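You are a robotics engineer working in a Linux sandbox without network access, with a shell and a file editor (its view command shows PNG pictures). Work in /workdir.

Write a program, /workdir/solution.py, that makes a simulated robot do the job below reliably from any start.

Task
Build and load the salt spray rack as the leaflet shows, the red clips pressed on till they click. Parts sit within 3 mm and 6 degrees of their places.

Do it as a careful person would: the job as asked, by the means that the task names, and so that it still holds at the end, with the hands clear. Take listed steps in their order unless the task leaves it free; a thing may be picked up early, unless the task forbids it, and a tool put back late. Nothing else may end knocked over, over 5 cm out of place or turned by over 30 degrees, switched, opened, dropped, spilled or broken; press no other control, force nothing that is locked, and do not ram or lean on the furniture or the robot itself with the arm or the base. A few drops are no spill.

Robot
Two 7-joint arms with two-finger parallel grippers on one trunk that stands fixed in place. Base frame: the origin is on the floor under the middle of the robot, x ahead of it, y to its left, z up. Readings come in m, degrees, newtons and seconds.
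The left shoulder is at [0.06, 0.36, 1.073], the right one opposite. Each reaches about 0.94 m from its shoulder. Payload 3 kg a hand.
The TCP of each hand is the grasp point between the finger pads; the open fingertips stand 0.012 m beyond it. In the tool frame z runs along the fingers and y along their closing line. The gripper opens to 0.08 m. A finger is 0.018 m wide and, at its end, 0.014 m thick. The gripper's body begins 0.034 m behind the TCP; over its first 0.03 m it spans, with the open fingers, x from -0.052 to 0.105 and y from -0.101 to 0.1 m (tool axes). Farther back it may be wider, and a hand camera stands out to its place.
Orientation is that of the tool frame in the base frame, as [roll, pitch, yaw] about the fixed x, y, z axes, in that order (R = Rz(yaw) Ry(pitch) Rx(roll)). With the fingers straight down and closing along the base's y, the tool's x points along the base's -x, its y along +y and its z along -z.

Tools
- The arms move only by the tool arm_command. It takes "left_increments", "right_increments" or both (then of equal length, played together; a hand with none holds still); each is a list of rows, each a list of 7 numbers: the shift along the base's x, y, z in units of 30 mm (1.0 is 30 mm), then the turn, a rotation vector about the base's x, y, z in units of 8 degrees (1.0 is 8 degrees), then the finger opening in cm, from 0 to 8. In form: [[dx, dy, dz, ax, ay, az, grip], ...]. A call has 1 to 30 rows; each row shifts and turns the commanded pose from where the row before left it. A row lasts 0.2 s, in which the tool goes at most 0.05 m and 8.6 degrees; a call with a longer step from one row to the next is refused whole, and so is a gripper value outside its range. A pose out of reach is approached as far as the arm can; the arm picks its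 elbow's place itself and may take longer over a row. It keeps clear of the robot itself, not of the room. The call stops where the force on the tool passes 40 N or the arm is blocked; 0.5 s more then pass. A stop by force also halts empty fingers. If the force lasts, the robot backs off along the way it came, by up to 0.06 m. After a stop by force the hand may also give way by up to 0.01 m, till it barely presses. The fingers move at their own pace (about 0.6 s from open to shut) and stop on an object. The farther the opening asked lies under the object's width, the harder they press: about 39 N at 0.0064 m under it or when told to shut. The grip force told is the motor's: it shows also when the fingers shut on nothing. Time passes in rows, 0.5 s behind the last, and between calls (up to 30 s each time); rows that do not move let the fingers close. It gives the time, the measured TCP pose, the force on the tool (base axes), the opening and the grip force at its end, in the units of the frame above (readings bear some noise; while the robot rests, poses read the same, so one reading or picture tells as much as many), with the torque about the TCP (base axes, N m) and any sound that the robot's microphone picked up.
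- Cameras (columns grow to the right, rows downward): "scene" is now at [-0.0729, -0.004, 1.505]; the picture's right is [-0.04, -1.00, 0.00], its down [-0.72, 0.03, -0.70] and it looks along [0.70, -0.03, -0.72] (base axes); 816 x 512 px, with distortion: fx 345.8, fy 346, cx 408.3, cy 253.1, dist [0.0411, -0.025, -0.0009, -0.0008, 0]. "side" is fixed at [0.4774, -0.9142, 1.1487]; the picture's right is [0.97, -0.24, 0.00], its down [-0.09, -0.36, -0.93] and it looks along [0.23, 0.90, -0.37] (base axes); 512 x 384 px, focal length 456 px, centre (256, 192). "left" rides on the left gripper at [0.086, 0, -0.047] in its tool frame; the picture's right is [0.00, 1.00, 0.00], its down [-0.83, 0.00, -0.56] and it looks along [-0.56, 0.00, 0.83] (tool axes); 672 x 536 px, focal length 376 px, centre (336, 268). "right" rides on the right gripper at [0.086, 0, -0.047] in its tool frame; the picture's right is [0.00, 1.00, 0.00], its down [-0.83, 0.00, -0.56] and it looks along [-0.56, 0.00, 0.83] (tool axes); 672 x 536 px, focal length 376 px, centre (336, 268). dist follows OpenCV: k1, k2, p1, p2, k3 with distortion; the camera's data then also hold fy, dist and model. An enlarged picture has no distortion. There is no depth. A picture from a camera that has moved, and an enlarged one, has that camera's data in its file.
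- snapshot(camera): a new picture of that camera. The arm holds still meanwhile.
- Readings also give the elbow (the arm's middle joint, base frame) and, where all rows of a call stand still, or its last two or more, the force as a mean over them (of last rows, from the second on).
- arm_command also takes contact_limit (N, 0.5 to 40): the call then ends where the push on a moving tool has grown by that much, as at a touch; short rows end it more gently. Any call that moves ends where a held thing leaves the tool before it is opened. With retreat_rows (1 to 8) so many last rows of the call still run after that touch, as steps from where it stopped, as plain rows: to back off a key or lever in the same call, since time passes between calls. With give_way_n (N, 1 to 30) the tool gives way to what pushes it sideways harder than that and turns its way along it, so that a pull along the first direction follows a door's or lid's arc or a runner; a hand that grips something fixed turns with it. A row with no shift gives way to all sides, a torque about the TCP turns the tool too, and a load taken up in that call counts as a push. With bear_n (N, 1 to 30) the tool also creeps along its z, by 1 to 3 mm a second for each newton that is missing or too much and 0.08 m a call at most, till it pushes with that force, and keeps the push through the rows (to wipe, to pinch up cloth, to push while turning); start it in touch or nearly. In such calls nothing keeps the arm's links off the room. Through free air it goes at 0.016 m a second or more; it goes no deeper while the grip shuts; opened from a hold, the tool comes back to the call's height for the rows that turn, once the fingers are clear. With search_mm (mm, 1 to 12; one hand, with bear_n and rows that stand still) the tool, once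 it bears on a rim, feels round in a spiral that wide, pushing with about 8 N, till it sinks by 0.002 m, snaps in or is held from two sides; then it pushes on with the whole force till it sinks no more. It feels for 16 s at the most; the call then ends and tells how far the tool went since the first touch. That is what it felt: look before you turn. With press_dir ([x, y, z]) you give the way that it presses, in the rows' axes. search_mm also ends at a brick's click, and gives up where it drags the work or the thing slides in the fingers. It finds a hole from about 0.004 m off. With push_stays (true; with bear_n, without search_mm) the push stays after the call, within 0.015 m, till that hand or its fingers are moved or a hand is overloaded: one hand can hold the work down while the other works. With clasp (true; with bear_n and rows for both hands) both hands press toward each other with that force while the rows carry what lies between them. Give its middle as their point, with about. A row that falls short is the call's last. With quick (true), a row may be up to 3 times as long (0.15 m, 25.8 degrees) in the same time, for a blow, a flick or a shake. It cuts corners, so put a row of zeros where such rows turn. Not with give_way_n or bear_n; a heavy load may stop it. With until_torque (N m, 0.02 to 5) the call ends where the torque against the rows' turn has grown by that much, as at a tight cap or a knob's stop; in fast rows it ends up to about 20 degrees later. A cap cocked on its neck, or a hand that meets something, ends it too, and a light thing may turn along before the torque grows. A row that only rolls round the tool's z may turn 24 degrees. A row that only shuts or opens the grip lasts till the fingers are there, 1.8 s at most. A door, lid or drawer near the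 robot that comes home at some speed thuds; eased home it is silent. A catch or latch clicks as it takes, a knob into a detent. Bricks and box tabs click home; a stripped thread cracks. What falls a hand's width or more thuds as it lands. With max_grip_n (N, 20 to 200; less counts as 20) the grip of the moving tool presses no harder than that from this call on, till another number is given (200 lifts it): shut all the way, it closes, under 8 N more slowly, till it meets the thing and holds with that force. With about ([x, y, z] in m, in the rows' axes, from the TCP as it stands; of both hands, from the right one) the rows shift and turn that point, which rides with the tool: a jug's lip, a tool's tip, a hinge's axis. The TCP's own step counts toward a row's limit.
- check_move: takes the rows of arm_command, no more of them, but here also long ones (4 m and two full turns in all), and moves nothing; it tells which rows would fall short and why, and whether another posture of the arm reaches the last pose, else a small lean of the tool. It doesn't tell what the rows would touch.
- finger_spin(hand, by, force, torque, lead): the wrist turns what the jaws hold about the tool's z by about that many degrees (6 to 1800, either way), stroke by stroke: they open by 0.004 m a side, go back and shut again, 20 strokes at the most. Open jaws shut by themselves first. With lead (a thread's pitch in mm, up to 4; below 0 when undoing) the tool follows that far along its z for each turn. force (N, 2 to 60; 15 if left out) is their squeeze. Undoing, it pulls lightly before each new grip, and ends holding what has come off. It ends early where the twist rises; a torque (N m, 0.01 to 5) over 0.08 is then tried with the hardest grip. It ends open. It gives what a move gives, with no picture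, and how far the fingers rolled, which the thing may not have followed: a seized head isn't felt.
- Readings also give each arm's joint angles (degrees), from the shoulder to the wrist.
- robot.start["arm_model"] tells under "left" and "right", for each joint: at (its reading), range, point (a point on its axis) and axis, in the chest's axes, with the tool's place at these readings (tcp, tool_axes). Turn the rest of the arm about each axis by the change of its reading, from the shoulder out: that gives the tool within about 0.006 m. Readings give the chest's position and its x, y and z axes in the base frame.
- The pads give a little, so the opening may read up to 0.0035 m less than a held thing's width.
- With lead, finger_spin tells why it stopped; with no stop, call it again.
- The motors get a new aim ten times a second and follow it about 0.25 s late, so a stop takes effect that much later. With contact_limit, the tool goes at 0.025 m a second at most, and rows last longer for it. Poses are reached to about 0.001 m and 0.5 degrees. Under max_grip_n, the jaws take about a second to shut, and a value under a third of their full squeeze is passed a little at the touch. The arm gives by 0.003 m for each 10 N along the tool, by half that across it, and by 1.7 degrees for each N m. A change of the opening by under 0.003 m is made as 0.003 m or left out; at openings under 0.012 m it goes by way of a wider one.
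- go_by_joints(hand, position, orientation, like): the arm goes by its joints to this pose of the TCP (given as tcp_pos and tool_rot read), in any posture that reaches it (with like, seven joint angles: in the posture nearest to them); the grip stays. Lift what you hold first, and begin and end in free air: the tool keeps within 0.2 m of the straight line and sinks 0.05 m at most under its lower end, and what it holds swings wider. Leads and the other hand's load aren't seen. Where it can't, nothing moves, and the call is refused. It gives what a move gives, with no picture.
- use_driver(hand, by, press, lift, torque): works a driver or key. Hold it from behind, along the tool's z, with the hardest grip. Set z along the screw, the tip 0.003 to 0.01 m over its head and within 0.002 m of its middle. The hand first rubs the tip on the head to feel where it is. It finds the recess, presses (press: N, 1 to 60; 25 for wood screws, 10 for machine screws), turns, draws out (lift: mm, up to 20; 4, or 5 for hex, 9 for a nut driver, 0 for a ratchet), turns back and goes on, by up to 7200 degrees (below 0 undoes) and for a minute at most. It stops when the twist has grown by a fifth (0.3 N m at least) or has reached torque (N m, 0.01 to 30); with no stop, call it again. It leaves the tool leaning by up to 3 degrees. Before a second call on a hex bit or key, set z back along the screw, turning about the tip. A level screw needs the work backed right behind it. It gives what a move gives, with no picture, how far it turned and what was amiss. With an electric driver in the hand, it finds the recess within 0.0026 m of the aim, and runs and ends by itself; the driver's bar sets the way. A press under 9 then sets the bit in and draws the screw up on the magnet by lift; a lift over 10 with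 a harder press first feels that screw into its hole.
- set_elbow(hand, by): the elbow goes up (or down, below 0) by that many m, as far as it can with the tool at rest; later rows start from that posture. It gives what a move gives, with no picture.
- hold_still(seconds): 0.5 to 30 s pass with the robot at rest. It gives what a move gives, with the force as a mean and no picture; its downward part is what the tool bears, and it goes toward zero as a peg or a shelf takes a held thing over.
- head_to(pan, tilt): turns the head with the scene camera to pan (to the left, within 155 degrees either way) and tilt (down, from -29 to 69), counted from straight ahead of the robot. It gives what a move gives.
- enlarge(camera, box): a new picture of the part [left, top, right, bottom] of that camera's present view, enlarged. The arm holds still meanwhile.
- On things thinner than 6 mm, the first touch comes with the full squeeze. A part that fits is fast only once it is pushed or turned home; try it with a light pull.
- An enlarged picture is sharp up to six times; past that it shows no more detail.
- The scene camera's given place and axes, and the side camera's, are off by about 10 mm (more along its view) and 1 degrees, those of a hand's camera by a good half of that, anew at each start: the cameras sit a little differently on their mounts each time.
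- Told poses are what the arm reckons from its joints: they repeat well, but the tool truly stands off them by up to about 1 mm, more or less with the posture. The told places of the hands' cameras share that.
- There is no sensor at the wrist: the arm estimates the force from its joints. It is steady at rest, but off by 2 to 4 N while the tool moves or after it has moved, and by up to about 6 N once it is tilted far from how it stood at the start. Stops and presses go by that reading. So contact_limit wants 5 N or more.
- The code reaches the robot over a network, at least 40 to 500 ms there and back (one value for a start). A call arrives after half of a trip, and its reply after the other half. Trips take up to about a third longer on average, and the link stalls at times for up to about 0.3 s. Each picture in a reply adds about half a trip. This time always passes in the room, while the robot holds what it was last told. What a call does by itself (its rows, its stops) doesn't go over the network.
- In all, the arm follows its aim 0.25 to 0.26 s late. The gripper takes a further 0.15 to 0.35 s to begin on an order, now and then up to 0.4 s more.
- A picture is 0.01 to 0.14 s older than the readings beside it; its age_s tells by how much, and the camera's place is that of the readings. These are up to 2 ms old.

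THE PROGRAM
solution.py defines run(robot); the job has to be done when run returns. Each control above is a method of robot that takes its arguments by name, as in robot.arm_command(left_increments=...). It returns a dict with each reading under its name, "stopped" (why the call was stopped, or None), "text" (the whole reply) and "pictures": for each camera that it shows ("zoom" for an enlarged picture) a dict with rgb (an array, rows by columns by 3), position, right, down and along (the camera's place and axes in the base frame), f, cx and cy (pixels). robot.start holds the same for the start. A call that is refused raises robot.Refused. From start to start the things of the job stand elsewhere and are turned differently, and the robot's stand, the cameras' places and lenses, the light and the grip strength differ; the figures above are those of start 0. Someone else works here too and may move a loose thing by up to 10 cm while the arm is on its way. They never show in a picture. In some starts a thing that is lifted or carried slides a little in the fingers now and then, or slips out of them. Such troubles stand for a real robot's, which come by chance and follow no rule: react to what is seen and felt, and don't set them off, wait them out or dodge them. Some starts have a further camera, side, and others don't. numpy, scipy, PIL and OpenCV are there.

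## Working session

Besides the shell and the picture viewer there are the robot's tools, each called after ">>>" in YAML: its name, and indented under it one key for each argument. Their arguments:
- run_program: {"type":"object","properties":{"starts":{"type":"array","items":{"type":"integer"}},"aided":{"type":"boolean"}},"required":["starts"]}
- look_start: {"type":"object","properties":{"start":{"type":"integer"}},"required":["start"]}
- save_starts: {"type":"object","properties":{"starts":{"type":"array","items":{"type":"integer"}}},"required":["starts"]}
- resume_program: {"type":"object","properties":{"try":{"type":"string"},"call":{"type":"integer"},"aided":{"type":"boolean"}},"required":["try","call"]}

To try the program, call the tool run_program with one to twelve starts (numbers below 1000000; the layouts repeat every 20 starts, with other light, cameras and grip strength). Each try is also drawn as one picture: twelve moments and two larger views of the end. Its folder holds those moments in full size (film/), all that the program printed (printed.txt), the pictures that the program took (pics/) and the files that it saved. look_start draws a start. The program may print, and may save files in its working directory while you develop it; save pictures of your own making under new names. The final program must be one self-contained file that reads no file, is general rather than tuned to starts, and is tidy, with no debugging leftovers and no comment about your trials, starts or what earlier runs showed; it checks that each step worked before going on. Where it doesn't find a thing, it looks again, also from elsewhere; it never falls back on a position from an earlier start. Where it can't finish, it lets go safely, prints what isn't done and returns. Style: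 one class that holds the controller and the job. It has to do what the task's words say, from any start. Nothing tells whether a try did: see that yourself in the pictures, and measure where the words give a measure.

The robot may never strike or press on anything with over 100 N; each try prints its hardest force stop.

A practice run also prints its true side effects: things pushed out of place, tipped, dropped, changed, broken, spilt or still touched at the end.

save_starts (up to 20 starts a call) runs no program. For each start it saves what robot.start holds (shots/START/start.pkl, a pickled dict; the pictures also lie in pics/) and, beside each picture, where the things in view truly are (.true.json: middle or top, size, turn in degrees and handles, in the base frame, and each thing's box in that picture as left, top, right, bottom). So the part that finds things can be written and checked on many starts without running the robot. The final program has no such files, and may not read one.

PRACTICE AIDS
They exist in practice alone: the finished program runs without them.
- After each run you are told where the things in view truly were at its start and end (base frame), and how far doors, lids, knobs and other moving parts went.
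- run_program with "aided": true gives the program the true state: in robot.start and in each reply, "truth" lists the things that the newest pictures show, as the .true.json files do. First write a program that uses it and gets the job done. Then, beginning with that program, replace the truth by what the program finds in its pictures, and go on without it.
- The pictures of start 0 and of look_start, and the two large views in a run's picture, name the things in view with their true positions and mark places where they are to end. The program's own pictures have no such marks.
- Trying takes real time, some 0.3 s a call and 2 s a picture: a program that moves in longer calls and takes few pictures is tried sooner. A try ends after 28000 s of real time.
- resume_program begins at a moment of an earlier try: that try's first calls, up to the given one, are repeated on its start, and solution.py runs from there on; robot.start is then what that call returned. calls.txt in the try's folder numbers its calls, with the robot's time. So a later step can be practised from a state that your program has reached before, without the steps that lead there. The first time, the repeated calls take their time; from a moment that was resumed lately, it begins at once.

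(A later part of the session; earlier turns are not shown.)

```bash
cd /workdir; sed -n 480,939p src/k_robot.py; cat src/z_run.py; cat src/e_relief.py
```

```text
        return self.opening(self.held.hand) < self.held.width - 5 * MM

    def measure_held(self, view, *alternatives):
        """Measures how the held part sits between the pads. Tells whether it has slid there. No long
        slide is looked for where just a bolt's thread shows, as each turn of that could pass for its tip."""
        held, others = self.held, self.others()
        if self.has_lost_hold():
            raise Setback(f"the {held.thing.kind.name} slipped out")
        tool, form = self.tool(held.hand), held.thing.shape
        pads, before = tool @ PAD, tool @ held.pose
        fits = [fit([view], form, before, 3 * MM, others, errors((0.5, 0.2, 0.5), (1, 1.2, 1)), pads)]
        fits += [fit([view], form, tool @ other, 4 * MM, others, errors((0.4, 1.5, 0.4), (3, 2, 3)), pads)
                 for other in alternatives]
        where, share = max(fits, key=lambda f: f[1])
        if share < 0.8 and not is_held_by_shank(held):
            where = after_slide(view, held.thing.kind, pads, before, where, others)
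            share = support([view], form, where, others)
        self.note("held", held.thing, view, where, share, before)
        held.pose, held.share = inverse(tool) @ where, share
        view.fingers.append(Record(shape=form, pose=where))
        return distance(form, before, where) > 4 * MM

    def measure_rack(self, views):
        """Measures the base again with the frame on it. Tells whether it is still there."""
        frame = [self.base] + [t for t in self.seated() if any(t.kind is kind for kind in FRAME_PARTS)]
        form, others = assembly(frame, self.base.pose), self.others(*frame)
        where, share = fit(views, form, self.base.pose, 4 * MM, others, errors((1.5, 1.5, 0.5), (0.1, 0.1, 0.1)))
        in_sight = sum(len(seen_edges(view, form, where, others).at) for view in views) > 120
        if in_sight and share < 0.58:
            wider = fit(views, form, where, 9 * MM, others, errors((5, 5, 0.4), (0.1, 0.1, 2)))
            where, share = wider if wider[1] > share + 0.15 else (where, share)
        self.note("base", self.base, views[0], where, share)
        self.move_rack(where)
        return share > 0.5 or not in_sight

    def move_rack(self, where):
        change, self.base.pose = where @ inverse(self.base.pose), where
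        for thing in self.seated():
            thing.pose = change @ thing.pose

    def find_rack(self):
        """Looks for the base from several sides, in case it has been moved."""
        aim = self.base.pose[:3, 3]
        views = self.look_around(self.working, aim, 0.32, 3)
        others = self.others(self.base)
        guess = best_guess([clues(v, "grey", [], 4) for v in views], RACK_BASE, aim, self.bench)
        fits = [fit(views, BASE, start, 8 * MM, others, LEVEL * 0.02 + 1e-4) for start in (self.base.pose, guess)]
        self.move_rack(max(fits, key=lambda f: f[1])[0])

    def hosts(self, kind, seat):
        points = carry(self.base.pose @ seat, kind.shape.edges.at)
        return [t for t in self.seated() if t.kind is kind.host and gaps(points, [t], 0.01).min() < 4 * MM]

    def seat_pose(self, kind, seat):
        """Where a seat truly is: it goes along with the parts that it is in."""
        if seat is None:
            return None
        where, shifts = self.base.pose @ seat, []
        for host in self.hosts(kind, seat):
            meant = self.base.pose @ host.seat
            mouth = carry(inverse(meant) @ where, kind.depth * Z).clip(host.shape.low, host.shape.high)
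            shifts.append((carry(host.pose, mouth) - carry(meant, mouth)) * (1, 1, 0))
        return pose(np.mean(shifts, 0)) @ where if shifts else where

    def measure_seat(self, view, seat):
        """Measures the rack under the held part."""
        if not self.measure_rack([view]):
            self.find_rack()
            raise Setback("the base is not where it was")
        for host in self.hosts(self.held.thing.kind, seat):
            where, share = fit([view], host.shape, host.pose, 2 * MM, self.others(host),
                               errors((0.5, 0.5, 0.2), (0.3, 0.3, 0.3)))
            self.note("host", host, view, where, share)
            if share > 0.5:
                host.pose = where

    def measure_seated(self, thing, seat, views):
        """Measures a part at its seat. Tells whether it shows there."""
        meant, form, others = self.base.pose @ seat, thing.shape, self.others(thing)
        fits = [fit(views, form, thing.pose, 1.4 * MM, others, errors((0.2, 0.2, 0.1), (0.5, 0.5, 0.5))),
                fit(views, form, meant, 2.5 * MM, others, errors((0.3, 0.3, 0.1), (2, 2, 2))),
                fit(views, form, meant, 5 * MM, others, errors((0.7, 0.7, 3), (3, 3, 8))),
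                *(fit(views, form, meant @ perch, 2.5 * MM, others, errors((0.5, 0.5, 0.5), (0.5, 2, 0.5)))
                  for perch in thing.kind.perches)]
        thing.pose, share = max(fits, key=lambda f: f[1] + 0.08 * is_in_place(thing.kind, f[0], meant))
        self.note("sits", thing, views[0], thing.pose, share, meant)
        return share > 0.5

    def verify(self, thing, seat, views):
        """Checks a part at its seat, if need be again from other sides. If it is not in place, it
        counts as loose or as lost."""
        for again in (False, True):
            if again:
                views = self.look_around(self.working, middle_of(thing), 0.25, 3) or views
                self.measure_rack(views)
            shows = self.measure_seated(thing, seat, views)
            if shows and is_in_place(thing.kind, thing.pose, self.base.pose @ seat):
                thing.seat = seat
                return
        thing.seat = None
        if not shows:
            self.forget(thing, thing.pose[:3, 3])

    def note(self, *args):
        pass

    # -- Moving parts ---------------------------------------------------------------------------

    def rise_over(self, thing, tool, opening):
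        """How far a hand at a part has to rise for its fingers to be well over it."""
        top = carry(thing.pose, thing.shape.corners)[:, 2].max()
        return max(0.03, top + 0.015 - carry(tool, finger_points(opening))[:, 2].min())

    def reach_for(self, move):
        """Puts the open fingers round a part as planned."""
        hand, thing = move.hand, move.thing
        grip, rise = inverse(thing.pose) @ move.tool, self.rise_over(thing, move.tool, move.opening)
        self.travel(hand, raised(move.tool, rise), move.opening)
        self.confirm(hand, thing)
        goal = thing.pose @ grip
        self.drive(hand, self.line(self.tool(hand), raised(goal, rise - 8 * MM), 0.01)
                   + self.line(raised(goal, rise - 8 * MM), goal, 4 * MM) + [goal], contact_limit=7)
        if norm(between(self.tool(hand), goal)[:3]) > 2.5 * MM:
            self.forget(thing, thing.pose[:3, 3])
            raise Setback(f"the fingers met something beside the {thing.kind.name}")

    def draw_off(self, hand, thing, opening, axis=Z):
        """Opens the fingers and draws them off a part."""
        self.set_jaws(hand, opening)
        self.slide(hand, raised(self.tool(hand), self.rise_over(thing, self.tool(hand), opening), axis), 0.012)

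    def stroke(self, hand, tool, shift):
        """Presses the shut fingers down at a pose under the hand, and draws them along."""
        self.slide(hand, raised(tool, -3 * MM), 3 * MM, contact_limit=6)
        path = self.line(self.tool(hand), pose(shift) @ self.tool(hand), 6 * MM)
        self.drive(hand, [self.tool(hand)] * 3 + path, bear_n=8, press_dir=[0, 0, -1])
        self.slide(hand, raised(self.tool(hand), 0.04), 0.012)

    def drag(self, move):
        """Draws a part along the bench as planned."""
        self.travel(move.hand, raised(move.tool, 0.04), 0)
        self.confirm(move.hand, move.thing, 0.4)
        self.stroke(move.hand, move.tool, move.stroke)
        self.forget(move.thing, middle_of(move.thing) + move.stroke)

    def put_right(self, board):
        """Draws a board back to where it stood, if it has been pushed well away from there."""
        middle = middle_of(board)
        shift, hand = (self.homes[board.kind.name] - middle) * (1, 1, 0), self.nearer_hand(middle)
        if norm(shift) > 0.03:
            spots, tools = presses(self.arms[hand], self.room(board), board)
            if len(spots):
                tool = tools[np.argmin(100 * norm(spots - middle) + 5 * norm(lean_and_twist(tools)[0]))]
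                self.travel(hand, raised(tool, 0.025), 0)
                self.stroke(hand, tool, shift)
                self.find_board(board)

    def take(self, move):
        """Grips a part as planned and lifts it."""
        hand, thing, kind = move.hand, move.thing, move.thing.kind
        self.reach_for(move)
        self.set_jaws(hand, 0, max_grip_n=kind.squeeze)
        width, start = kind.grips.widths[move.grip], self.tool(hand)
        if not width - 4.5 * MM < self.opening(hand) < width + 3.5 * MM:
            self.set_jaws(hand, move.opening)
            self.forget(thing, thing.pose[:3, 3])
            raise Setback(f"the fingers did not close well on the {kind.name}")
        as_it_lay, pinch = inverse(start) @ thing.pose, kind.twins[move.twin] @ kind.grips.tools[move.grip]
        self.held = Record(hand=hand, thing=thing, seat=move.seat, grip=move.grip, width=width,
                           pose=squared(as_it_lay, pinch, 1), share=0, setbacks=0,
                           origin=Record(tool=start, opening=move.opening))
        clear = raised(start, 0.05)
        if not self.drive(hand, self.line(start, raised(start, 0.02), 5 * MM)
                          + self.line(raised(start, 0.02), clear, 0.015) + [clear] * 2):
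            raise Setback(f"the {kind.name} did not come up")
        self.measure_held(self.look(hand), *[squared(as_it_lay, pinch, share) for share in (0, 0.5) if move.give])

    def put(self):
        """Puts the held part into its seat, or else down on its way there."""
        held = self.held
        move = plan_putting(self.arms, self.room(), held, self.seat_pose(held.thing.kind, held.seat))
        self.note("put", move)
        if move is None:
            self.put_back()
            raise Setback(f"the {held.thing.kind.name} could go nowhere in that grip")
        (self.insert if move.seated else self.park)(move)

    def put_back(self):
        """Puts the held part down where it was taken."""
        hand, origin = self.held.hand, self.held.origin
        self.travel(hand, raised(origin.tool, 0.03))
        self.slide(hand, origin.tool, 2.5 * MM, contact_limit=6)
        self.let_go(origin.opening)

    def let_go(self, opening, axis=Z):
        hand, thing = self.held.hand, self.held.thing
        thing.pose, self.held = self.tool(hand) @ self.held.pose, None
        self.draw_off(hand, thing, opening, axis)

    def park(self, move):
        """Puts the held part down on the bench."""
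        held, hand = self.held, self.held.hand
        where = move.tool @ held.pose
        self.travel(hand, raised(move.tool, 0.02))
        if self.measure_held(self.look(hand)):
            raise Setback(f"the {held.thing.kind.name} slid in the fingers")
        goal = where @ inverse(held.pose)
        self.slide(hand, goal, 2.5 * MM, contact_limit=6)
        if self.tool(hand)[2, 3] > goal[2, 3] + (6 if held.setbacks < 3 else 25) * MM or self.has_lost_hold():
            raise Setback(f"the {held.thing.kind.name} did not get down to the bench")
        self.let_go(move.opening)
        held.thing.pose = move.goal

    def insert(self, move):
        """Puts the held part into its seat, and checks it there."""
        held, hand, thing, kind = self.held, self.held.hand, self.held.thing, self.held.thing.kind
        relation, axis = inverse(move.goal) @ move.tool @ held.pose, move.goal[:3, 2]
        depth = kind.depth - move.lift
        self.travel(hand, raised(move.tool, depth + HOVER, axis))
        view = self.look(hand)
        if self.measure_held(view) or not is_held_well(held):
            raise Setback(f"the {kind.name} slid in the fingers")
        self.measure_seat(view, held.seat)
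        goal = self.seat_pose(kind, held.seat) @ relation @ inverse(held.pose)
        if not self.slide(hand, raised(goal, depth + 4 * MM, axis), 2 * MM):
            raise Setback(f"the {kind.name} did not get to its seat")
        self.sounds, unloaded = "", self.force(hand)
        if self.work_in(goal, axis, depth) > 4.5 * MM and not self.clicked() or self.has_lost_hold():
            self.slide(hand, raised(self.tool(hand), depth + 0.01, axis), 5 * MM)
            raise Setback(f"the {kind.name} did not go in")
        if kind is CLIPS:
            self.press(hand)
        self.relax(hand, axis, unloaded)
        self.let_go(move.opening, axis)
        if is_held_by_shank(held):
            self.square_head(hand, thing, held.seat)
        if kind is CLIPS and not self.clicked():
            self.press_with_tips(hand, thing)
        view = self.look(hand)
        self.measure_rack([view])
        if kind is CLIPS and self.clicked():
            thing.seat, thing.pose = held.seat, self.base.pose @ held.seat
        else:
            self.verify(thing, held.seat, [view])
            if kind is CLIPS and thing.seat is not None:
                self.troubles.append("a clip is in place, but no click was heard")

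    def sink(self, goal, axis):
        """Lowers the held part along an axis to a goal's level, going along with what guides it
        aside. Returns by how much it stays short."""
        hand, before = self.held.hand, np.inf
        for _ in range(5):
            arrived = self.slide(hand, goal, 2.5 * MM, contact_limit=10)
            short = between(goal, self.tool(hand))[:3] @ axis
            self.note("inserted", short, between(self.tool(hand), goal))
            if arrived or not 1.5 * MM < short < before - 0.7 * MM or self.has_lost_hold():
                break
            goal, before = pose(self.tool(hand)[:3, 3] - short * axis, goal[:3, :3]), short
        return short

    def work_in(self, goal, axis, depth):
        """Gets the held part down into its seat, feeling for the mouth if it lands on the rim.
        Returns by how much it stays short."""
        hand, short = self.held.hand, self.sink(goal, axis)
        if self.held.thing.kind is BARS:
            for shift in BAR_SHIFTS @ self.base.pose[:3, :3].T:
                if short > 4.5 * MM and not self.has_lost_hold():
                    above = raised(goal, short + 3 * MM)
                    self.drive(hand, [raised(self.tool(hand), 3 * MM)] * 2 + [pose(shift) @ above] * 3)
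                    short = self.sink(pose(shift) @ goal, axis)
        elif short > max(depth - 3 * MM, 4.5 * MM) and not self.has_lost_hold():
            self.drive(hand, [self.tool(hand)] * 2, bear_n=9, search_mm=6 if self.held.setbacks else 4,
                       press_dir=(-axis).tolist())
            short = between(goal, self.tool(hand))[:3] @ axis
            self.note("inserted", short, between(self.tool(hand), goal))
        return short

    def square_head(self, hand, bolt, seat):
        """Turns the head of a bolt in its hole square to the rack, by closing the fingers on it."""
        bolt.pose, kind = self.seat_pose(bolt.kind, seat), bolt.kind
        options = rate(self.arms[hand], self.room(bolt), kind, kind.grips, kind.gives[:1], bolt.pose[None], 5 * MM)
        if move := cheapest(options, np.where(kind.grips.widths[options.grip] < HEAD_WIDTH * MM, np.inf, 0)):
            self.travel(hand, raised(move.tool, 0.03), move.opening)
            shows = self.measure_seated(bolt, seat, [self.look(hand)])
            if shows and self.slide(hand, move.tool, 4 * MM, contact_limit=7):
                self.set_jaws(hand, 0, max_grip_n=GENTLE_GRIP)
            self.draw_off(hand, bolt, move.opening)

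    def relax(self, hand, axis, unloaded):
        """Takes back what a hand still pushes along an axis."""
        push = (self.force(hand) - unloaded) @ axis
        if push > 4:
            self.slide(hand, raised(self.tool(hand), (push - 2) / ARM_STIFFNESS, axis), 4 * MM)

    def clicked(self):
        return "snap" in self.sounds or "click" in self.sounds

    def press(self, hand):
        """Presses straight down, harder each time, till there is a click."""
        for step, limit in ((2 * MM, dict(contact_limit=30)), (2 * MM, {}), (6 * MM, {})):
            if not self.clicked():
                self.slide(hand, raised(self.tool(hand), -0.04), step, **limit)

    def press_with_tips(self, hand, clip):
        """Presses on the middle of a clip with the shut fingers."""
        self.set_jaws(hand, 0)
        start, tips = self.tool(hand), carry(self.tool(hand), finger_points(0))
        tip = tips[tips[:, 2] < tips[:, 2].min() + MM].mean(0)
        self.slide(hand, pose(carry(clip.pose, (CLIP.high[2] + 3 * MM) * Z) - tip) @ start, 5 * MM)
        self.press(hand)
        self.slide(hand, raised(start, 0.02), 0.01)

    def recover(self):
        """Notes where the working hand has failed, lifts it, and gives up a part that it has lost."""
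        spot = self.tool(self.working)
        self.snags.append(spot)
        self.slide(self.working, raised(spot, 0.03), 0.01)
        if self.held and self.has_lost_hold():
            thing, self.held = self.held.thing, None
            self.forget(thing, spot[:3, 3])
        elif self.held:
            self.held.setbacks += 1

    # -- The job --------------------------------------------------------------------------------

    def open_seats(self, step):
        return [(kind, seat) for kind, seat in step if not any(t.seat is seat for t in self.things)]

    def plan(self, thing, seat, gone=()):
        """The way to take a part for a seat, or just to put it aside, were some things gone; or None."""
        move = plan_taking(self.arms, self.room(thing, *gone), thing, self.seat_pose(thing.kind, seat))
        return move and Record(seat=seat, act=self.take, **vars(move))

    def plan_aside(self, things):
        """An easy move that puts one of some parts aside, or None."""
        return next(filter(is_easy, (self.plan(thing, None) for thing in things)), None)

    def plan_easing(self, thing, seat):
        """For a part that is hard to take: a move that drags it to a better place, or that puts aside
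        a neighbour which is in the way of taking or dragging it; or None."""
        points = carry(thing.pose, thing.shape.edges.at)
        apart = [(gaps(points, [t], 0.12).min(), t) for t in self.loose() if t is not thing]
        neighbours = [t for gap, t in sorted(apart, key=lambda a: a[0]) if gap < 0.12]
        if neighbours and is_easy(self.plan(thing, seat, neighbours)):
            culprits = [t for t in neighbours if is_easy(self.plan(thing, seat, [t]))]
            if move := self.plan_aside(culprits or neighbours[:2]):
                return move
        move = plan_dragging(self.arms, self.room(thing), thing)
        if neighbours and not frees(move) and frees(plan_dragging(self.arms, self.room(thing, *neighbours), thing)):
            if aside := self.plan_aside(neighbours[:2]):
                return aside
        return move and Record(act=self.drag, **vars(move))

    def handiest(self, wishes):
        """The best move toward one of some wishes, each a part and its seat; or None."""
        best = None
        for thing, seat in wishes:
            if best and best.cost < 2 * REGRIP_COST and best.seat is not seat:
                break
            best = min(filter(None, (best, self.plan(thing, seat))), key=lambda move: move.cost, default=None)
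        if is_easy(best):
            return best
        for thing, seat in [(best.thing, best.seat)] if best else {id(wish[0]): wish for wish in wishes[::-1]}.values():
            move = self.plan_easing(thing, seat)
            if move and (not best or move.act != self.drag or self.is_worth_dragging(move)):
                return move
        return best

    def is_worth_dragging(self, move):
        thing = move.thing
        return thing.kind.twins is not ROUND and move.cost + 5 < taking_cost(self.arms, self.room(thing), thing)

    def is_on_base(self, thing):
        points = carry(inverse(self.base.pose) @ thing.pose, thing.shape.edges.at)
        return (np.abs(points[:, :2]) < BASE.high[:2]).all(1).any()

    def is_clear(self, kind, seat, thing):
        """Whether no loose part but one lies in or over a seat."""
        points = carry(self.base.pose @ seat, kind.shape.skin) + np.array([0, kind.depth + 0.01])[:, None, None] * Z
        return gaps(points, [t for t in self.loose() if t is not thing], 0.01).min() > 2 * MM

    def next_move(self, seats):
        """A move for a part that lies on the base, else for the handiest part for some seats; or None."""
        wishes = [(t, seat) for kind, seat in seats for t in self.loose(kind) if self.is_clear(kind, seat, t)]
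        for thing in filter(self.is_on_base, self.loose()):
            own = sorted((wish for wish in wishes if wish[0] is thing),
                         key=lambda wish: norm((self.base.pose @ wish[1] - thing.pose)[:3, 3]))
            if move := self.handiest(own or [(thing, None)]):
                return move
        return self.handiest(wishes)

    def choose(self, seats):
        """Finds the parts for some seats, and those that have strayed, and plans the next move.
        Parts that cannot be taken as they seem to lie are sought anew."""
        wanted = [kind for kind in PARTS if any(kind is k for k, _ in seats)]
        for _ in range(3):
            for kind in PARTS * 2:
                lacking = any(kind is k for k in wanted) and not self.loose(kind)
                if self.missing(kind) and (lacking or kind.name in self.last_seen):
                    self.search(kind)
            if move := self.next_move(seats):
                return move
            for thing in chain(*map(self.loose, wanted)):
                self.doubt(thing)
        raise Stuck(f"no {seats[0][0].name} can be found and taken")

    def do_step(self, step):
        """Fills the seats of one of the leaflet's steps."""
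        self.snags = []
        for _ in range(4 * len(step) + 14):
            if not self.open_seats(step):
                return
            try:
                if not self.held:
                    move = self.choose(self.open_seats(step))
                    self.note("take", move)
                    move.act(move)
                if self.held:
                    self.put()
            except (Setback, self.robot.Refused) as setback:
                self.note("setback", setback)
                self.recover()
        if self.open_seats(step):
            raise Stuck(f"a {self.open_seats(step)[0][0].name} does not go into its place")

    def inspect(self):
        """Looks the loaded rack over. Tells whether all its load is still in place."""
        middle = carry(self.base.pose, 0.05 * Z)
        views = self.look_around(self.nearer_hand(middle), middle, 0.3, 3)
        self.measure_rack(views)
        for thing in self.seated():
            if not any(thing.kind is kind for kind in FRAME_PARTS):
                self.verify(thing, thing.seat, views)
        return not any(map(self.open_seats, STEPS))

    def build(self):
        self.survey()
        for _ in range(3):
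            for step in STEPS:
                self.do_step(step)
            for board in self.boards():
                self.put_right(board)
            if self.inspect():
                return
        raise Stuck("the parts do not stay in their places")

    def finish(self):
        """Puts down what is still held, and takes the hands away."""
        with suppress(Setback, self.robot.Refused):
            if self.held:
                self.put_back()
        for hand in sorted(HANDS, key=lambda hand: hand != self.working):
            with suppress(Setback, self.robot.Refused):
                self.withdraw(hand)

    def report(self):
        undone = [kind.name for step in STEPS for kind, _ in self.open_seats(step)]
        print("Not in place: " + ", ".join(undone) if undone else "All parts are in place.")
        for trouble in self.troubles:
            print("Trouble:", trouble)


def run(robot):
    builder = RackBuilder(robot)
    try:
        builder.build()
    except Exception as trouble:
        builder.troubles.append(f"{type(trouble).__name__}: {trouble}")
    builder.finish()
    builder.report()


# ---------------------------------------------------------------------------------------------
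# Room to move: the bench as a map of heights, in cells of 1 mm
# ---------------------------------------------------------------------------------------------

MAP_CORNER, MAP_SIZE = np.array([0.3, -0.8]), np.array([1000, 1600])


def height_map(things, bench):
    heights = np.full(MAP_SIZE, bench, np.float32)
    for thing in things:
        for piece in thing.shape.pieces:
            ends = (carry(thing.pose, piece.faces.reshape(-1, 3))[:, :2] - MAP_CORNER) / MM
            low, high = np.clip([ends.min(0), ends.max(0) + 2], 0, MAP_SIZE).astype(int)
            x, y = np.ix_(*(MAP_CORNER[k] + np.arange(low[k], high[k]) * MM for k in (0, 1)))
            normals = piece.normals @ thing.pose[:3, :3].T
            top, bottom = np.inf, -np.inf
            for (a, b, c), offset in zip(normals, piece.offsets - normals @ thing.pose[:3, 3]):
                z = -(a * x + b * y + offset) / (c if abs(c) > 1e-6 else 1e-6)
                top, bottom = (np.minimum(top, z), bottom) if c >= -1e-6 else (top, np.maximum(bottom, z))
            patch = heights[low[0]:high[0], low[1]:high[1]]
            np.maximum(patch, np.where(top >= bottom, top, bench), out=patch, casting="unsafe")
    return heights


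def widened(heights, mm):
    """The map with everything on it grown sideways."""
    corner = round(mm * 0.29)
    square, diamond = 2 * (mm - 2 * corner) + 1, cv2.getStructuringElement(cv2.MORPH_CROSS, (3, 3))
    heights = cv2.dilate(heights, np.ones((square, square), np.uint8))
    return cv2.dilate(heights, diamond, iterations=2 * corner) if corner else heights


def ground(heights, points):
    cells = np.clip(np.rint((points[..., :2] - MAP_CORNER) / MM).astype(int), 0, MAP_SIZE - 1)
    return heights[cells[..., 0], cells[..., 1]]


def headroom(heights, points):
    """How far each set of points could sink before it meets something."""
    return (points[..., 2] - ground(heights, points)).min(-1)


def sparse(points, spacing):
    """One of the points from each cube of a grid."""
    return points[np.unique(np.rint(points / spacing), axis=0, return_index=True)[1]]


FINGER_POINTS = np.r_[box(18, (0, 14.5), (12, -6)) * MM, sparse(FINGER.edges.at, 6 * MM)]
PALM_POINTS = np.r_[PALM.corners, sparse(np.r_[PALM.edges.at, PALM.skin], 22 * MM)]
JOINT_POINTS = lathe([(60, 0), (48, -36), (25, -55)], 10) * MM


def finger_points(openings):
    points = FINGER_POINTS + np.multiply.outer(openings, Y / 2)[..., None, :]
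    return np.concatenate([points, points * (1, -1, 1)], -2)


def wrist_points(arm, joints):
    """Points on the underside of the wrist and of the forearm next to it."""
    points = forward(arm, joints)[1]
    middles = np.stack([points[:, 5], 0.75 * points[:, 5] + 0.25 * points[:, 3]], 1)
    return (middles[:, :, None] + JOINT_POINTS).reshape(len(joints), 2 * len(JOINT_POINTS), 3)
```

```bash
cd /workdir; cat src/g_kinds.py; cat dev/ck.py; cat dev/s.sh dev/w.sh; cat dev/build.py dev/tail_dev.py
```

```text
# ---------------------------------------------------------------------------------------------
# Kinds of things: how they look, how they can lie, how they can be held, and where they belong
# ---------------------------------------------------------------------------------------------

PAD = pose(3 * MM * Z)
UPRIGHT = np.eye(4)[None]
GENTLE_GRIP, FULL_GRIP = 20, 200
HEAD_WIDTH = 18


def pinches(closing, toward, width, spots, leans, cost=0, opening=np.inf):
    """Grips that close along one axis of a part and come from another, leaning by some degrees.
    The pads' foremost corner gets to one of the spots. Each is a tool pose, a width, a cost and,
    where only one will do, an opening."""
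    square = pose(axes=np.array([np.cross(closing, toward), closing, toward]).T)
    return [(pose((np.array(spot) - toward * 9 * (np.cos(lean * DEG) + abs(np.sin(lean * DEG)))) * MM)
             @ square @ turn(Y, lean) @ inverse(PAD), width * MM, cost, opening * MM)
            for spot in spots for lean in leans]


def askew(grips, height, angle, cost):
    """Some grips across a rim at a height, with the closing line out of the rim's plane."""
    return [(at_mm(0, 0, height) @ turn(X, side * angle) @ at_mm(0, 0, -height) @ tool, width, cost, opening)
            for tool, width, _, opening in grips for side in (-1, 1)]


def half_turns(height):
    return np.r_[UPRIGHT, at_mm(0, 0, height / 2) @ turn(np.eye(3), 180) @ at_mm(0, 0, -height / 2)]


def fixture(name, form, colour, sure, blocks_view=True):
    """A thing that stays where it is. sure: the likeness from which on a find is not in doubt."""
    return Record(name=name, shape=form, colour=colour, count=1, rests=UPRIGHT, fixture=True, sure=sure,
                  blocks_view=blocks_view)


def part(name, form, colour, count, twins, grips, rests, depth, host=None, drop=1.5, squeeze=FULL_GRIP,
         gives=(0,), lookalikes=(), perches=()):
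    """twins: the turns that leave it looking the same. rests: the ways it can lie, each with the
    cost of putting it down so. depth: how far it goes into its seat. host: the kind of part that
    the seat is in. drop: how far it may slide down there by itself. squeeze: the hardest grip it
    takes. gives: by how many degrees the closing line may slope, as the part yields to the grip.
    lookalikes: poses that it is easily mistaken for. perches: poses in which it can hang over its seat."""
    tools, widths, costs, openings = map(np.array, zip(*grips))
    return Record(name=name, shape=form, colour=colour, count=count, fixture=False, blocks_view=True,
                  twins=twins, grips=Record(tools=tools, widths=widths, costs=costs, openings=openings),
                  rests=np.array([r for r, _ in rests]), rest_costs=[c for _, c in rests],
                  depth=depth * MM, host=host, drop=drop * MM, squeeze=squeeze,
                  gives=np.array(gives), lookalikes=lookalikes, perches=perches)


def bolt(finish, colour):
    on_shank = [grip for x, y, _ in np.swapaxes(turn(Z, range(0, 60, 10))[:, :3, :3], 1, 2)
                for grip in pinches(y, x, 11.8, [4.5 * x + 29 * Z], range(-60, 61, 10), 2)]
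    return part(finish + " bolt", BOLT, colour, 2, turn(Z, np.arange(0, 360, 60)),
                pinches(Y, -Z, HEAD_WIDTH, [(0, 0, 42)], range(-50, 51, 5)) + on_shank,
                [(np.eye(4), 6), (turn(X, 86), 1), (turn(X, 180), np.inf)], 45, BARS, drop=34)


TENS = range(-60, 61, 10)
YIELDS = [0, -4, 4, -8, 8, -12, 12]
TWOFOLD, ROUND = turn(Z, [0, 180]), turn(Z, np.arange(0, 360, 15))

RACK_BASE = fixture("base", BASE, "grey", 1, blocks_view=False)
BOARDS = [fixture("specimen board", SPECIMEN_BOARD, "wood", 1.33, blocks_view=False),
          fixture("frame board", FRAME_BOARD, "wood", 1.13, blocks_view=False)]
CLUTTER = [fixture("leaflet", LEAFLET, "cream", 1.26), fixture("tub", TUB, "cream", 1.03),
           fixture("rag", RAG, "yellow", 0.9)]

CHEEKS = part("cheek", CHEEK, "blue", 2, TWOFOLD,
              pinches(Y, -Z, 8, [(0, 0, 46)], TENS) + pinches(Y, -Z, 8, [(-30, 0, 40), (30, 0, 40)], TENS, 1)
              + [grip for s in (-1, 1) for grip in
                 pinches(s * X, Y, 35, [(0, 3.3, 72)], s * np.array([-45, -30, 40, 50, 60]), 4, 38)
                 + pinches(s * X, Y, 35, [(0, 3.3, 73.6)], s * np.array([0, 30]), 4, 38)
                 + pinches(s * Z, Y, 75, [(0, 3.3, 37.5)], range(-45, 46, 15), 2, 80)],
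              [(np.eye(4), 3), (turn(X, 90), 0)], 17, lookalikes=[at_mm(0, 0, 6), at_mm(0, 0, -6)])
BARS = part("bar", BAR, "white", 2, half_turns(12),
            [grip for y in (0, -25, 25, -45, 45, -68, 68, -94, 94)
             for grip in pinches(X, -Z, 26, [(0, y, 1.5)], range(-50, 51, 10), (y / 45) ** 2 + 8 * (abs(y) > 80))],
            [(np.eye(4), 0), (turn(Y, 90), np.inf)], 12, CHEEKS, drop=5,
            gives=YIELDS + [-18, 18, -24, 24, -30, 30],
            lookalikes=[at_mm(0, y, 0) for y in (-20, -10, 10, 20)],
            perches=[at_mm(0, 0, 12), *(at_mm(0, 0, 6) @ turn(X, [-4, 4]))])
CLIPS = part("clip", CLIP, "red", 2, TWOFOLD,
             pinches(Y, -Z, 15.6, [(0, 0, 4)], range(-60, 61, 5))
             + pinches(Y, -Z, 15.6, [(-8, 0, 4), (8, 0, 4)], (-45, -40, 40, 45), 0.5)
             + pinches(Y, -Z, 15.6, [(-27, 0, 10.5), (27, 0, 10.5)], TENS, 5)
             + pinches(Y, Z, 15.6, [(x, 0, 18.3) for x in (-27, 0, 27)], TENS)
             + pinches(Y, Z, 15.6, [(0, 0, 12), (0, 0, 7)], (-20, 0, 20), 2)
             + [grip for closing in (Z, -Z) for y, cost in ((6.3, 0), (1, 2))
                for grip in pinches(closing, Y, 10.6, [(-27, y, 14.5), (27, y, 14.5)], TENS, cost)],
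             [(np.eye(4), 1), (turn(X, 90), 0), (turn(X, 180), 0), (turn(Y, 90), 2)], 9.2, CHEEKS, gives=YIELDS,
             lookalikes=[half_turns(29)[1], *(at_mm(x, 0, 0) for x in (-21, -14, -7, 7, 14, 21))])
ZINC, YELLOW, BLACK = bolt("zinc", "steel"), bolt("yellow", "yellow"), bolt("black", "black")
PANELS = part("panel", PANEL, "mirror", 1, half_turns(70), pinches(Y, -Z, 50, [(0, 0, 47)], TENS)
              + [grip for s in (-1, 1) for grip in pinches(s * Y, X, 50, [(0.3, 0, 45)], range(-20, 21, 5), 8)],
              [(np.eye(4), np.inf), (turn(Y, 90), 0)], 16.3, squeeze=GENTLE_GRIP)
COLLECTORS = part("collector", COLLECTOR, "cream", 1, ROUND, pinches(Y, -Z, 32, [(0, 0, 37)], range(-130, 131, 10)),
                  [(np.eye(4), 0), (turn(X, 90), 4)], 15, squeeze=GENTLE_GRIP, lookalikes=[half_turns(60)[1]])
FUNNELS = part("funnel", FUNNEL, "orange", 1, ROUND, pinches(Y, -Z, 56, [(0, 0, 47)], range(-130, 131, 10))
               + askew(pinches(Y, X, 56, [(9, 0, 57)], TENS), 57, 25, 6) + pinches(Y, X, 10, [(3.5, 0, 12)], TENS, 4),
               [(np.eye(4), 4), (turn(X, 67), 2), (turn(X, 180), np.inf)], 34.7, COLLECTORS, squeeze=GENTLE_GRIP,
               gives=(0, -5, 5))
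FRAME_PARTS = [CHEEKS, BARS, CLIPS]
PARTS = FRAME_PARTS + [FUNNELS, PANELS, COLLECTORS, YELLOW, BLACK, ZINC]

# The leaflet's steps: for each, the kinds of part and their seats on the base.
BAR_SEATS = [at_mm(28 + x, 0, PLATE + 63) for x in (NOTCH, -NOTCH)]
STEPS = [[(CHEEKS, seat) for seat in CHEEK_SEATS[::-1]],
         [(BARS, seat) for seat in BAR_SEATS],
         [(CLIPS, seat @ at_mm(0, 0, 75 - 9.2)) for seat in CHEEK_SEATS[::-1]],
         [(kind, seat @ at_mm(0, y * HOLE_PITCH, 12 - 45))
          for seat in BAR_SEATS for kind, y in ((ZINC, 1), (YELLOW, 0), (BLACK, -1))],
         [(PANELS, PANEL_SEAT)],
         [(COLLECTORS, COLLECTOR_SEAT)],
         [(FUNNELS, COLLECTOR_SEAT @ at_mm(0, 0, 60 - 34.7))]]

# Where the boards keep their parts.
HOMES = [(CHEEKS, FRAME_BOARD, at_mm(-65, y, 8)) for y in (20, 85)] + [(PANELS, SPECIMEN_BOARD, at_mm(35, -68, 8))]
from p1 import *
from ov import rundir, KINDS, getview
SEATS=[s for step in STEPS for _,s in step]
def fromck(r,n=None):
    run=rundir(r); n=n or max(int(os.path.basename(f)[2:-4]) for f in glob.glob(run+'/ck*.pkl'))
    d=pickle.load(open(f'{run}/ck{n}.pkl','rb')); b=RackBuilder(Fake(d['start0']))
    b.things=[Record(kind=KINDS[k],shape=KINDS[k].shape,pose=p,seat=None if i is None else SEATS[i]) for k,p,i in d['things']]; b.base=b.things[0]; b.bench=d['bench']
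    b.lenses={h:Record(**{'zoom':0.0,**l}) for h,l in d['lenses'].items()}; b.search=lambda kind:None
    return b
def why(b,t,hand,top=5):
    k=t.kind; room=b.room(t); arm=b.arms[hand]
    tools,costs=ways(k,k.grips,k.gives,t.pose[2,:3])
    lean=np.arccos(np.clip(-(t.pose@tools)[...,2,2],-1,1))/DEG
    tw,gi,gr=np.nonzero(lean<68); T=tools[tw,gi,gr]; s0=' %s %s at %s up %s: lean ok %d'%(hand,k.name,np.round(t.pose[:3,3],3),np.round(t.pose[2,:3],2),len(T))
    if not len(T): print(s0); return
    j,s=solve_arm(arm,t.pose@T); ok=np.isfinite(s); s0+=' reach ok %d'%ok.sum()
    tw,gi,gr,T,s,j=tw[ok],gi[ok],gr[ok],T[ok],s[ok],j[ok]
    op=least_openings(k.shape,t.pose[:3,:3],T,k.grips.widths[gr]); ok=np.isfinite(op); print(s0,' own ok',ok.sum())
    tw,gi,gr,T,s,op,j=tw[ok],gi[ok],gr[ok],T[ok],s[ok],op[ok],j[ok]
    if not len(T): return
    nd,_=lift_needed(room,t.pose@T,op); spare=headroom(room.wide, wrist_points(arm, j))
    for i in np.argsort(nd)[:top]: print('  need %.1f op %.0f give %s grip at %s lean %.0f strain %.1f spare %.0f'%(nd[i]*1000,op[i]*1000,k.gives[gi[i]],np.round((T[i]@PAD)[:3,3]*1000),lean[tw[i],gi[i],gr[i]],s[i],spare[i]*1000))
    o=rate_taking(arm,room,t); print('  finite',np.isfinite(o.cost).sum(),len(o.cost),np.round(np.sort(o.cost)[:5],1))
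def near(b,name,xy): return min([t for t in b.things if t.kind.name==name],key=lambda t:norm(t.pose[:2,3]-xy))
def topmap(b,scale=0.9):
    H=height_map(b.things,b.bench)-b.bench; c=np.rint((b.base.pose[:2,3]-MAP_CORNER)/MM).astype(int)
    im=cv2.applyColorMap(np.clip(np.sqrt(H/0.1)*255,0,255).astype(np.uint8),cv2.COLORMAP_TURBO)[c[0]-260:c[0]+300,max(0,c[1]-680):c[1]+680][::-1,::-1]
    return cv2.resize(im,None,fx=scale,fy=scale)
#!/bin/bash
python sm.py "$@" | sed 's/<host[^>]*>//g; s/STOP([a-z]* hand): it sank[^)]*)/SANK/g; s/STOP([a-z]* hand): it felt[^)]*)/FELT/g' | cut -c1-${W:-380}
#!/bin/bash
# w.sh RUN a b : log lines between two call numbers
awk -v a="$2" -v b="$3" '{ if (match($0,/^  #[0-9]+/)) n=substr($0,4,RLENGTH-3)+0; if (n>=a && n<=b) print }' $(ls -d ../runs/$1*|head -1)/log.txt | sed -e 's/ j \[[^]]*\]//' -e 's/the commanded pose.*//' -e 's/the force on the tool changed by as much as was asked/contact/' -e "s/{'hand.*'like'.*}//" -e 's/arm_c //' -e "s/{'contact_limit': \([0-9]*\)}/cl\1/" -e 's/ (\(left\|right\) hand)//' | cut -c1-${W:-190}
import sys,glob,re
src=''.join(open(f).read() for f in sorted(glob.glob('/workdir/src/*.py')))
if len(sys.argv)==1:
    src=src.replace("    def note(self, *args):\n        pass\n\n","")
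    src=re.sub(r"(?m)^ *self\.note\(.*\n","",src).replace(" as setback:",":")
for t in sys.argv[1:]: src+='\n\n'+open(f'/workdir/dev/{t}.py').read()
open('/workdir/solution.py','w').write(src)
import pickle, time, os, json, traceback
CFG=json.load(open('/workdir/tmp/cfg.json'))
KINDS={k.name:k for k in BOARDS+CLUTTER+PARTS+[RACK_BASE]}
SEATS=[s for step in STEPS for _,s in step]
LOG=open('log.txt','w')
def log(*a,show=False):
    print(*a,file=LOG,flush=True)
    if show: print(*a)
def fmt(d): return '%s %s'%(np.round(d[:3]*1000,1),np.round(d[3:]/DEG,1))
class Wrap:
    def __init__(s,robot,n=0): s.r=robot; s.n=n; s.start=robot.start; s.Refused=robot.Refused; s.pic=None; s.truth=None
    def __getattr__(s,name):
        f=getattr(s.r,name)
        def call(**k):
            r=f(**k); s.n+=1
            if r.get('truth'): s.truth=r['truth']
            if name=='enlarge': s.pic=r['pictures']['zoom']
            else:
                h='left' if 'left_increments' in k or k.get('hand')=='left' else 'right'
                extra=[l for l in r['text'].split('\n') if not l.startswith(('left_','right_','left ','right ','time','chest','head'))]
                log('  #%d %.0fs %s %s n=%d %s'%(s.n,r['time'],name[:5],h[0],len(k.get(h+'_increments',[])),{a:b for a,b in k.items() if 'incre' not in a} or ''),'pos',r[h+'_tcp_pos'],'F',r[h+'_wrist_force'],'op',r[h+'_opening'],'gf',r[h+'_grasp_force'],'j',np.round(r[h+'_joint angles']).astype(int).tolist(),'|',(r['stopped'] or '')[:110],r.get('heard',''),' '.join(e for e in extra if 'stop' not in e and 'heard' not in e)[:300])
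            return r
        return call
class Dev(RackBuilder):
    def snap(s):
        return dict(things=[(t.kind.name,t.pose,None if t.seat is None else [i for i,q in enumerate(SEATS) if q is t.seat][0]) for t in s.things if hasattr(t,'kind')],
            lenses={h:dict(vars(l)) for h,l in s.lenses.items()},offsets=dict(s.offsets),jaws=dict(s.jaws),working=s.working,bench=s.bench,sizes=s.sizes,last_seen=dict(s.last_seen),
            homes=s.homes,held=s.held and s.held.pose,n=s.robot.n,start0=s.start0)
    def unsnap(s,d):
        s.things=[Record(kind=KINDS[n],shape=KINDS[n].shape,pose=p,seat=None if i is None else SEATS[i]) for n,p,i in d['things']]; s.base=s.things[0]
        s.lenses={h:Record(**{'zoom':0.0,**l}) for h,l in d['lenses'].items()}
        for k in('offsets','jaws','working','bench','sizes','last_seen'): setattr(s,k,d[k])
        s.homes=d.get('homes') or {b.kind.name:middle_of(b) for b in s.boards()}
    def checkpoint(s):
        pickle.dump(s.snap(),open('ck%d.pkl'%s.robot.n,'wb')); log('CHECKPOINT',s.robot.n)
    def look(s,hand,points=None):
        v=super().look(hand,points); v.n=s.robot.n
        d=s.snap(); d.pop('start0'); pic=dict(s.robot.pic); rgb=pic.pop('rgb')
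        cv2.imwrite('v%d.png'%v.n,rgb[...,::-1])
        pickle.dump(dict(d,pic=pic,hand=hand,fingers=[f.pose for f in v.fingers],truth=s.robot.truth),open('v%d.pkl'%v.n,'wb'))
        log('  #%d look %s off %s'%(v.n,hand[0],fmt(s.offsets[hand])))
        return v
    def note(s,what,*a):
        if what=='recheck':
            if a[3]<0.6 or a[0].kind.fixture: log('   recheck %s share %.2f moved %s'%(a[0].kind.name,a[3],fmt(between(a[0].pose,a[2]))))
        elif what in('confirm','held','base','host','sits'):
            t,v,where,share=a[:4]; ref=a[4] if len(a)>4 else t.pose; c=pose((t.shape.low+t.shape.high)/2)
            log('   %s %s share %.2f moved %s'%(what,t.kind.name,share,fmt(between(ref@c,where@c))))
            pickle.dump((what,t.kind.name,where),open('v%d.fits'%v.n,'ab'))
        elif what in('take','put'):
            m=a[0]
            if what=='take' and m.act.__name__=='drag':
                log('DRAG',m.hand[0],m.thing.kind.name,'cost %.0f'%m.cost,np.round(m.tool[:3,3],3),np.round(m.stroke*1000),'l%.0f'%(norm(lean_and_twist(m.tool)[0])/DEG)); return
            log(what.upper(),m and '%s %s cost %.1f lean %.0f give %s lift %.1f open %.0f at %s'%(getattr(m,'hand',''),m.thing.kind.name if what=='take' else 'seat' if m.seated else 'park',m.cost,norm(lean_and_twist(m.tool)[0])/DEG,m.give,m.lift*1000,m.opening*1000,np.round(m.tool[:3,3],3)))
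        elif what=='crossed':
            if a[1]>0.003: log('   crossed miss %.0f mm'%(a[1]*1000),show=a[1]>0.008)
        elif what=='inserted': log('   inserted short %.1f miss %s'%(a[0]*1000,fmt(a[1])))
        else: log(what.upper(),'#%d'%s.robot.n,*a,show=True)
    luck=None; carrying=False
    def put(s):
        s.carrying=True
        try: super().put()
        finally: s.carrying=False
    def cross(s,hand,goal,opening=None):
        if s.luck is None: s.luck=np.random.default_rng(int(abs(s.start0['left_tcp_pos'][0])*1e4+s.focals['left']*100)+CFG.get('seed',0)); s.drops={}
        if s.held and s.carrying:
            name=s.held.thing.kind.name; s.carrying=False
            if s.luck.random()<CFG.get('drop',{}).get(name.split()[-1],0)*0.5**s.drops.get(name,0):
                s.drops[name]=s.drops.get(name,0)+1
                route=s.route(hand,goal,0); k=int(s.luck.random()*len(route))
                rows=s.line(s.tool(hand),route[0],0.03)+[p for a,b in zip(route[:k],route[1:k+1]) for p in s.line(a,b,0.04)]
                s.drive(hand,rows+rows[-1:]); s.set_jaws(hand,min(0.08,s.opening(hand)+0.008)); s.drive(hand,[s.tool(hand)]*2); s.set_jaws(hand,0)
                log('DROPPED',name,np.round(s.tool(hand)[:3,3],3),'op',s.opening(hand),show=True)
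                raise Setback('test drop')
        return super().cross(hand,goal,opening)
    def survey(s):
        if s.base is None:
            super().survey(); log('survey done, missing',[k.name for k in KINDS.values() if s.missing(k)],show=True); log('zoom',[round(l.zoom*100,2) for l in s.lenses.values()],fmt(between(np.eye(4),s.base.pose)))
    def choose(s,seats):
        s.checkpoint()
        if len(s.seated())>=CFG.get('stop',99): raise Stuck('stop')
        return super().choose(seats)
    def do_step(s,step):
        if [i for i,q in enumerate(STEPS) if q is step][0] not in CFG.get('skip',[]): super().do_step(step)
    def inspect(s):
        s.checkpoint()
        return super().inspect() or bool(CFG.get('skip'))
def run(robot):
    t0=time.time()
    ck=CFG.get('resume') and 'arm_model' not in robot.start or CFG.get('force')
    if ck:
        d=pickle.load(open(CFG['resume'],'rb')); w=Wrap(robot,d['n']); w.start=d['start0']
        b=Dev(w); b.start0=d['start0']; b.unsnap(d); b.homes={k:v+np.array(CFG.get('homes',{}).get(k,0)) for k,v in b.homes.items()}; b.state=robot.start if 'left_tcp_pos' in robot.start else w.hold_still(seconds=0.5)
    else:
        b=Dev(Wrap(robot)); b.start0={k:v for k,v in robot.start.items() if k!='pictures'}
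        b.start0['pictures']={k:dict(rgb=np.zeros(p['rgb'].shape[:2]+(0,)),f=p['f']) for k,p in robot.start['pictures'].items()}
    try: b.build()
    except Stuck as e: log('STUCK',e,show=True)
    except Exception: log(traceback.format_exc(),show=True)
    b.finish()
    if b.troubles: log(b.troubles,show=True)
    log('seated %d of 15, calls %d, sim %.0f s, real %.0f s'%(sum(t.seat is not None for t in b.things if hasattr(t,'seat')),b.robot.n,b.state['time'],time.time()-t0),show=True)
```

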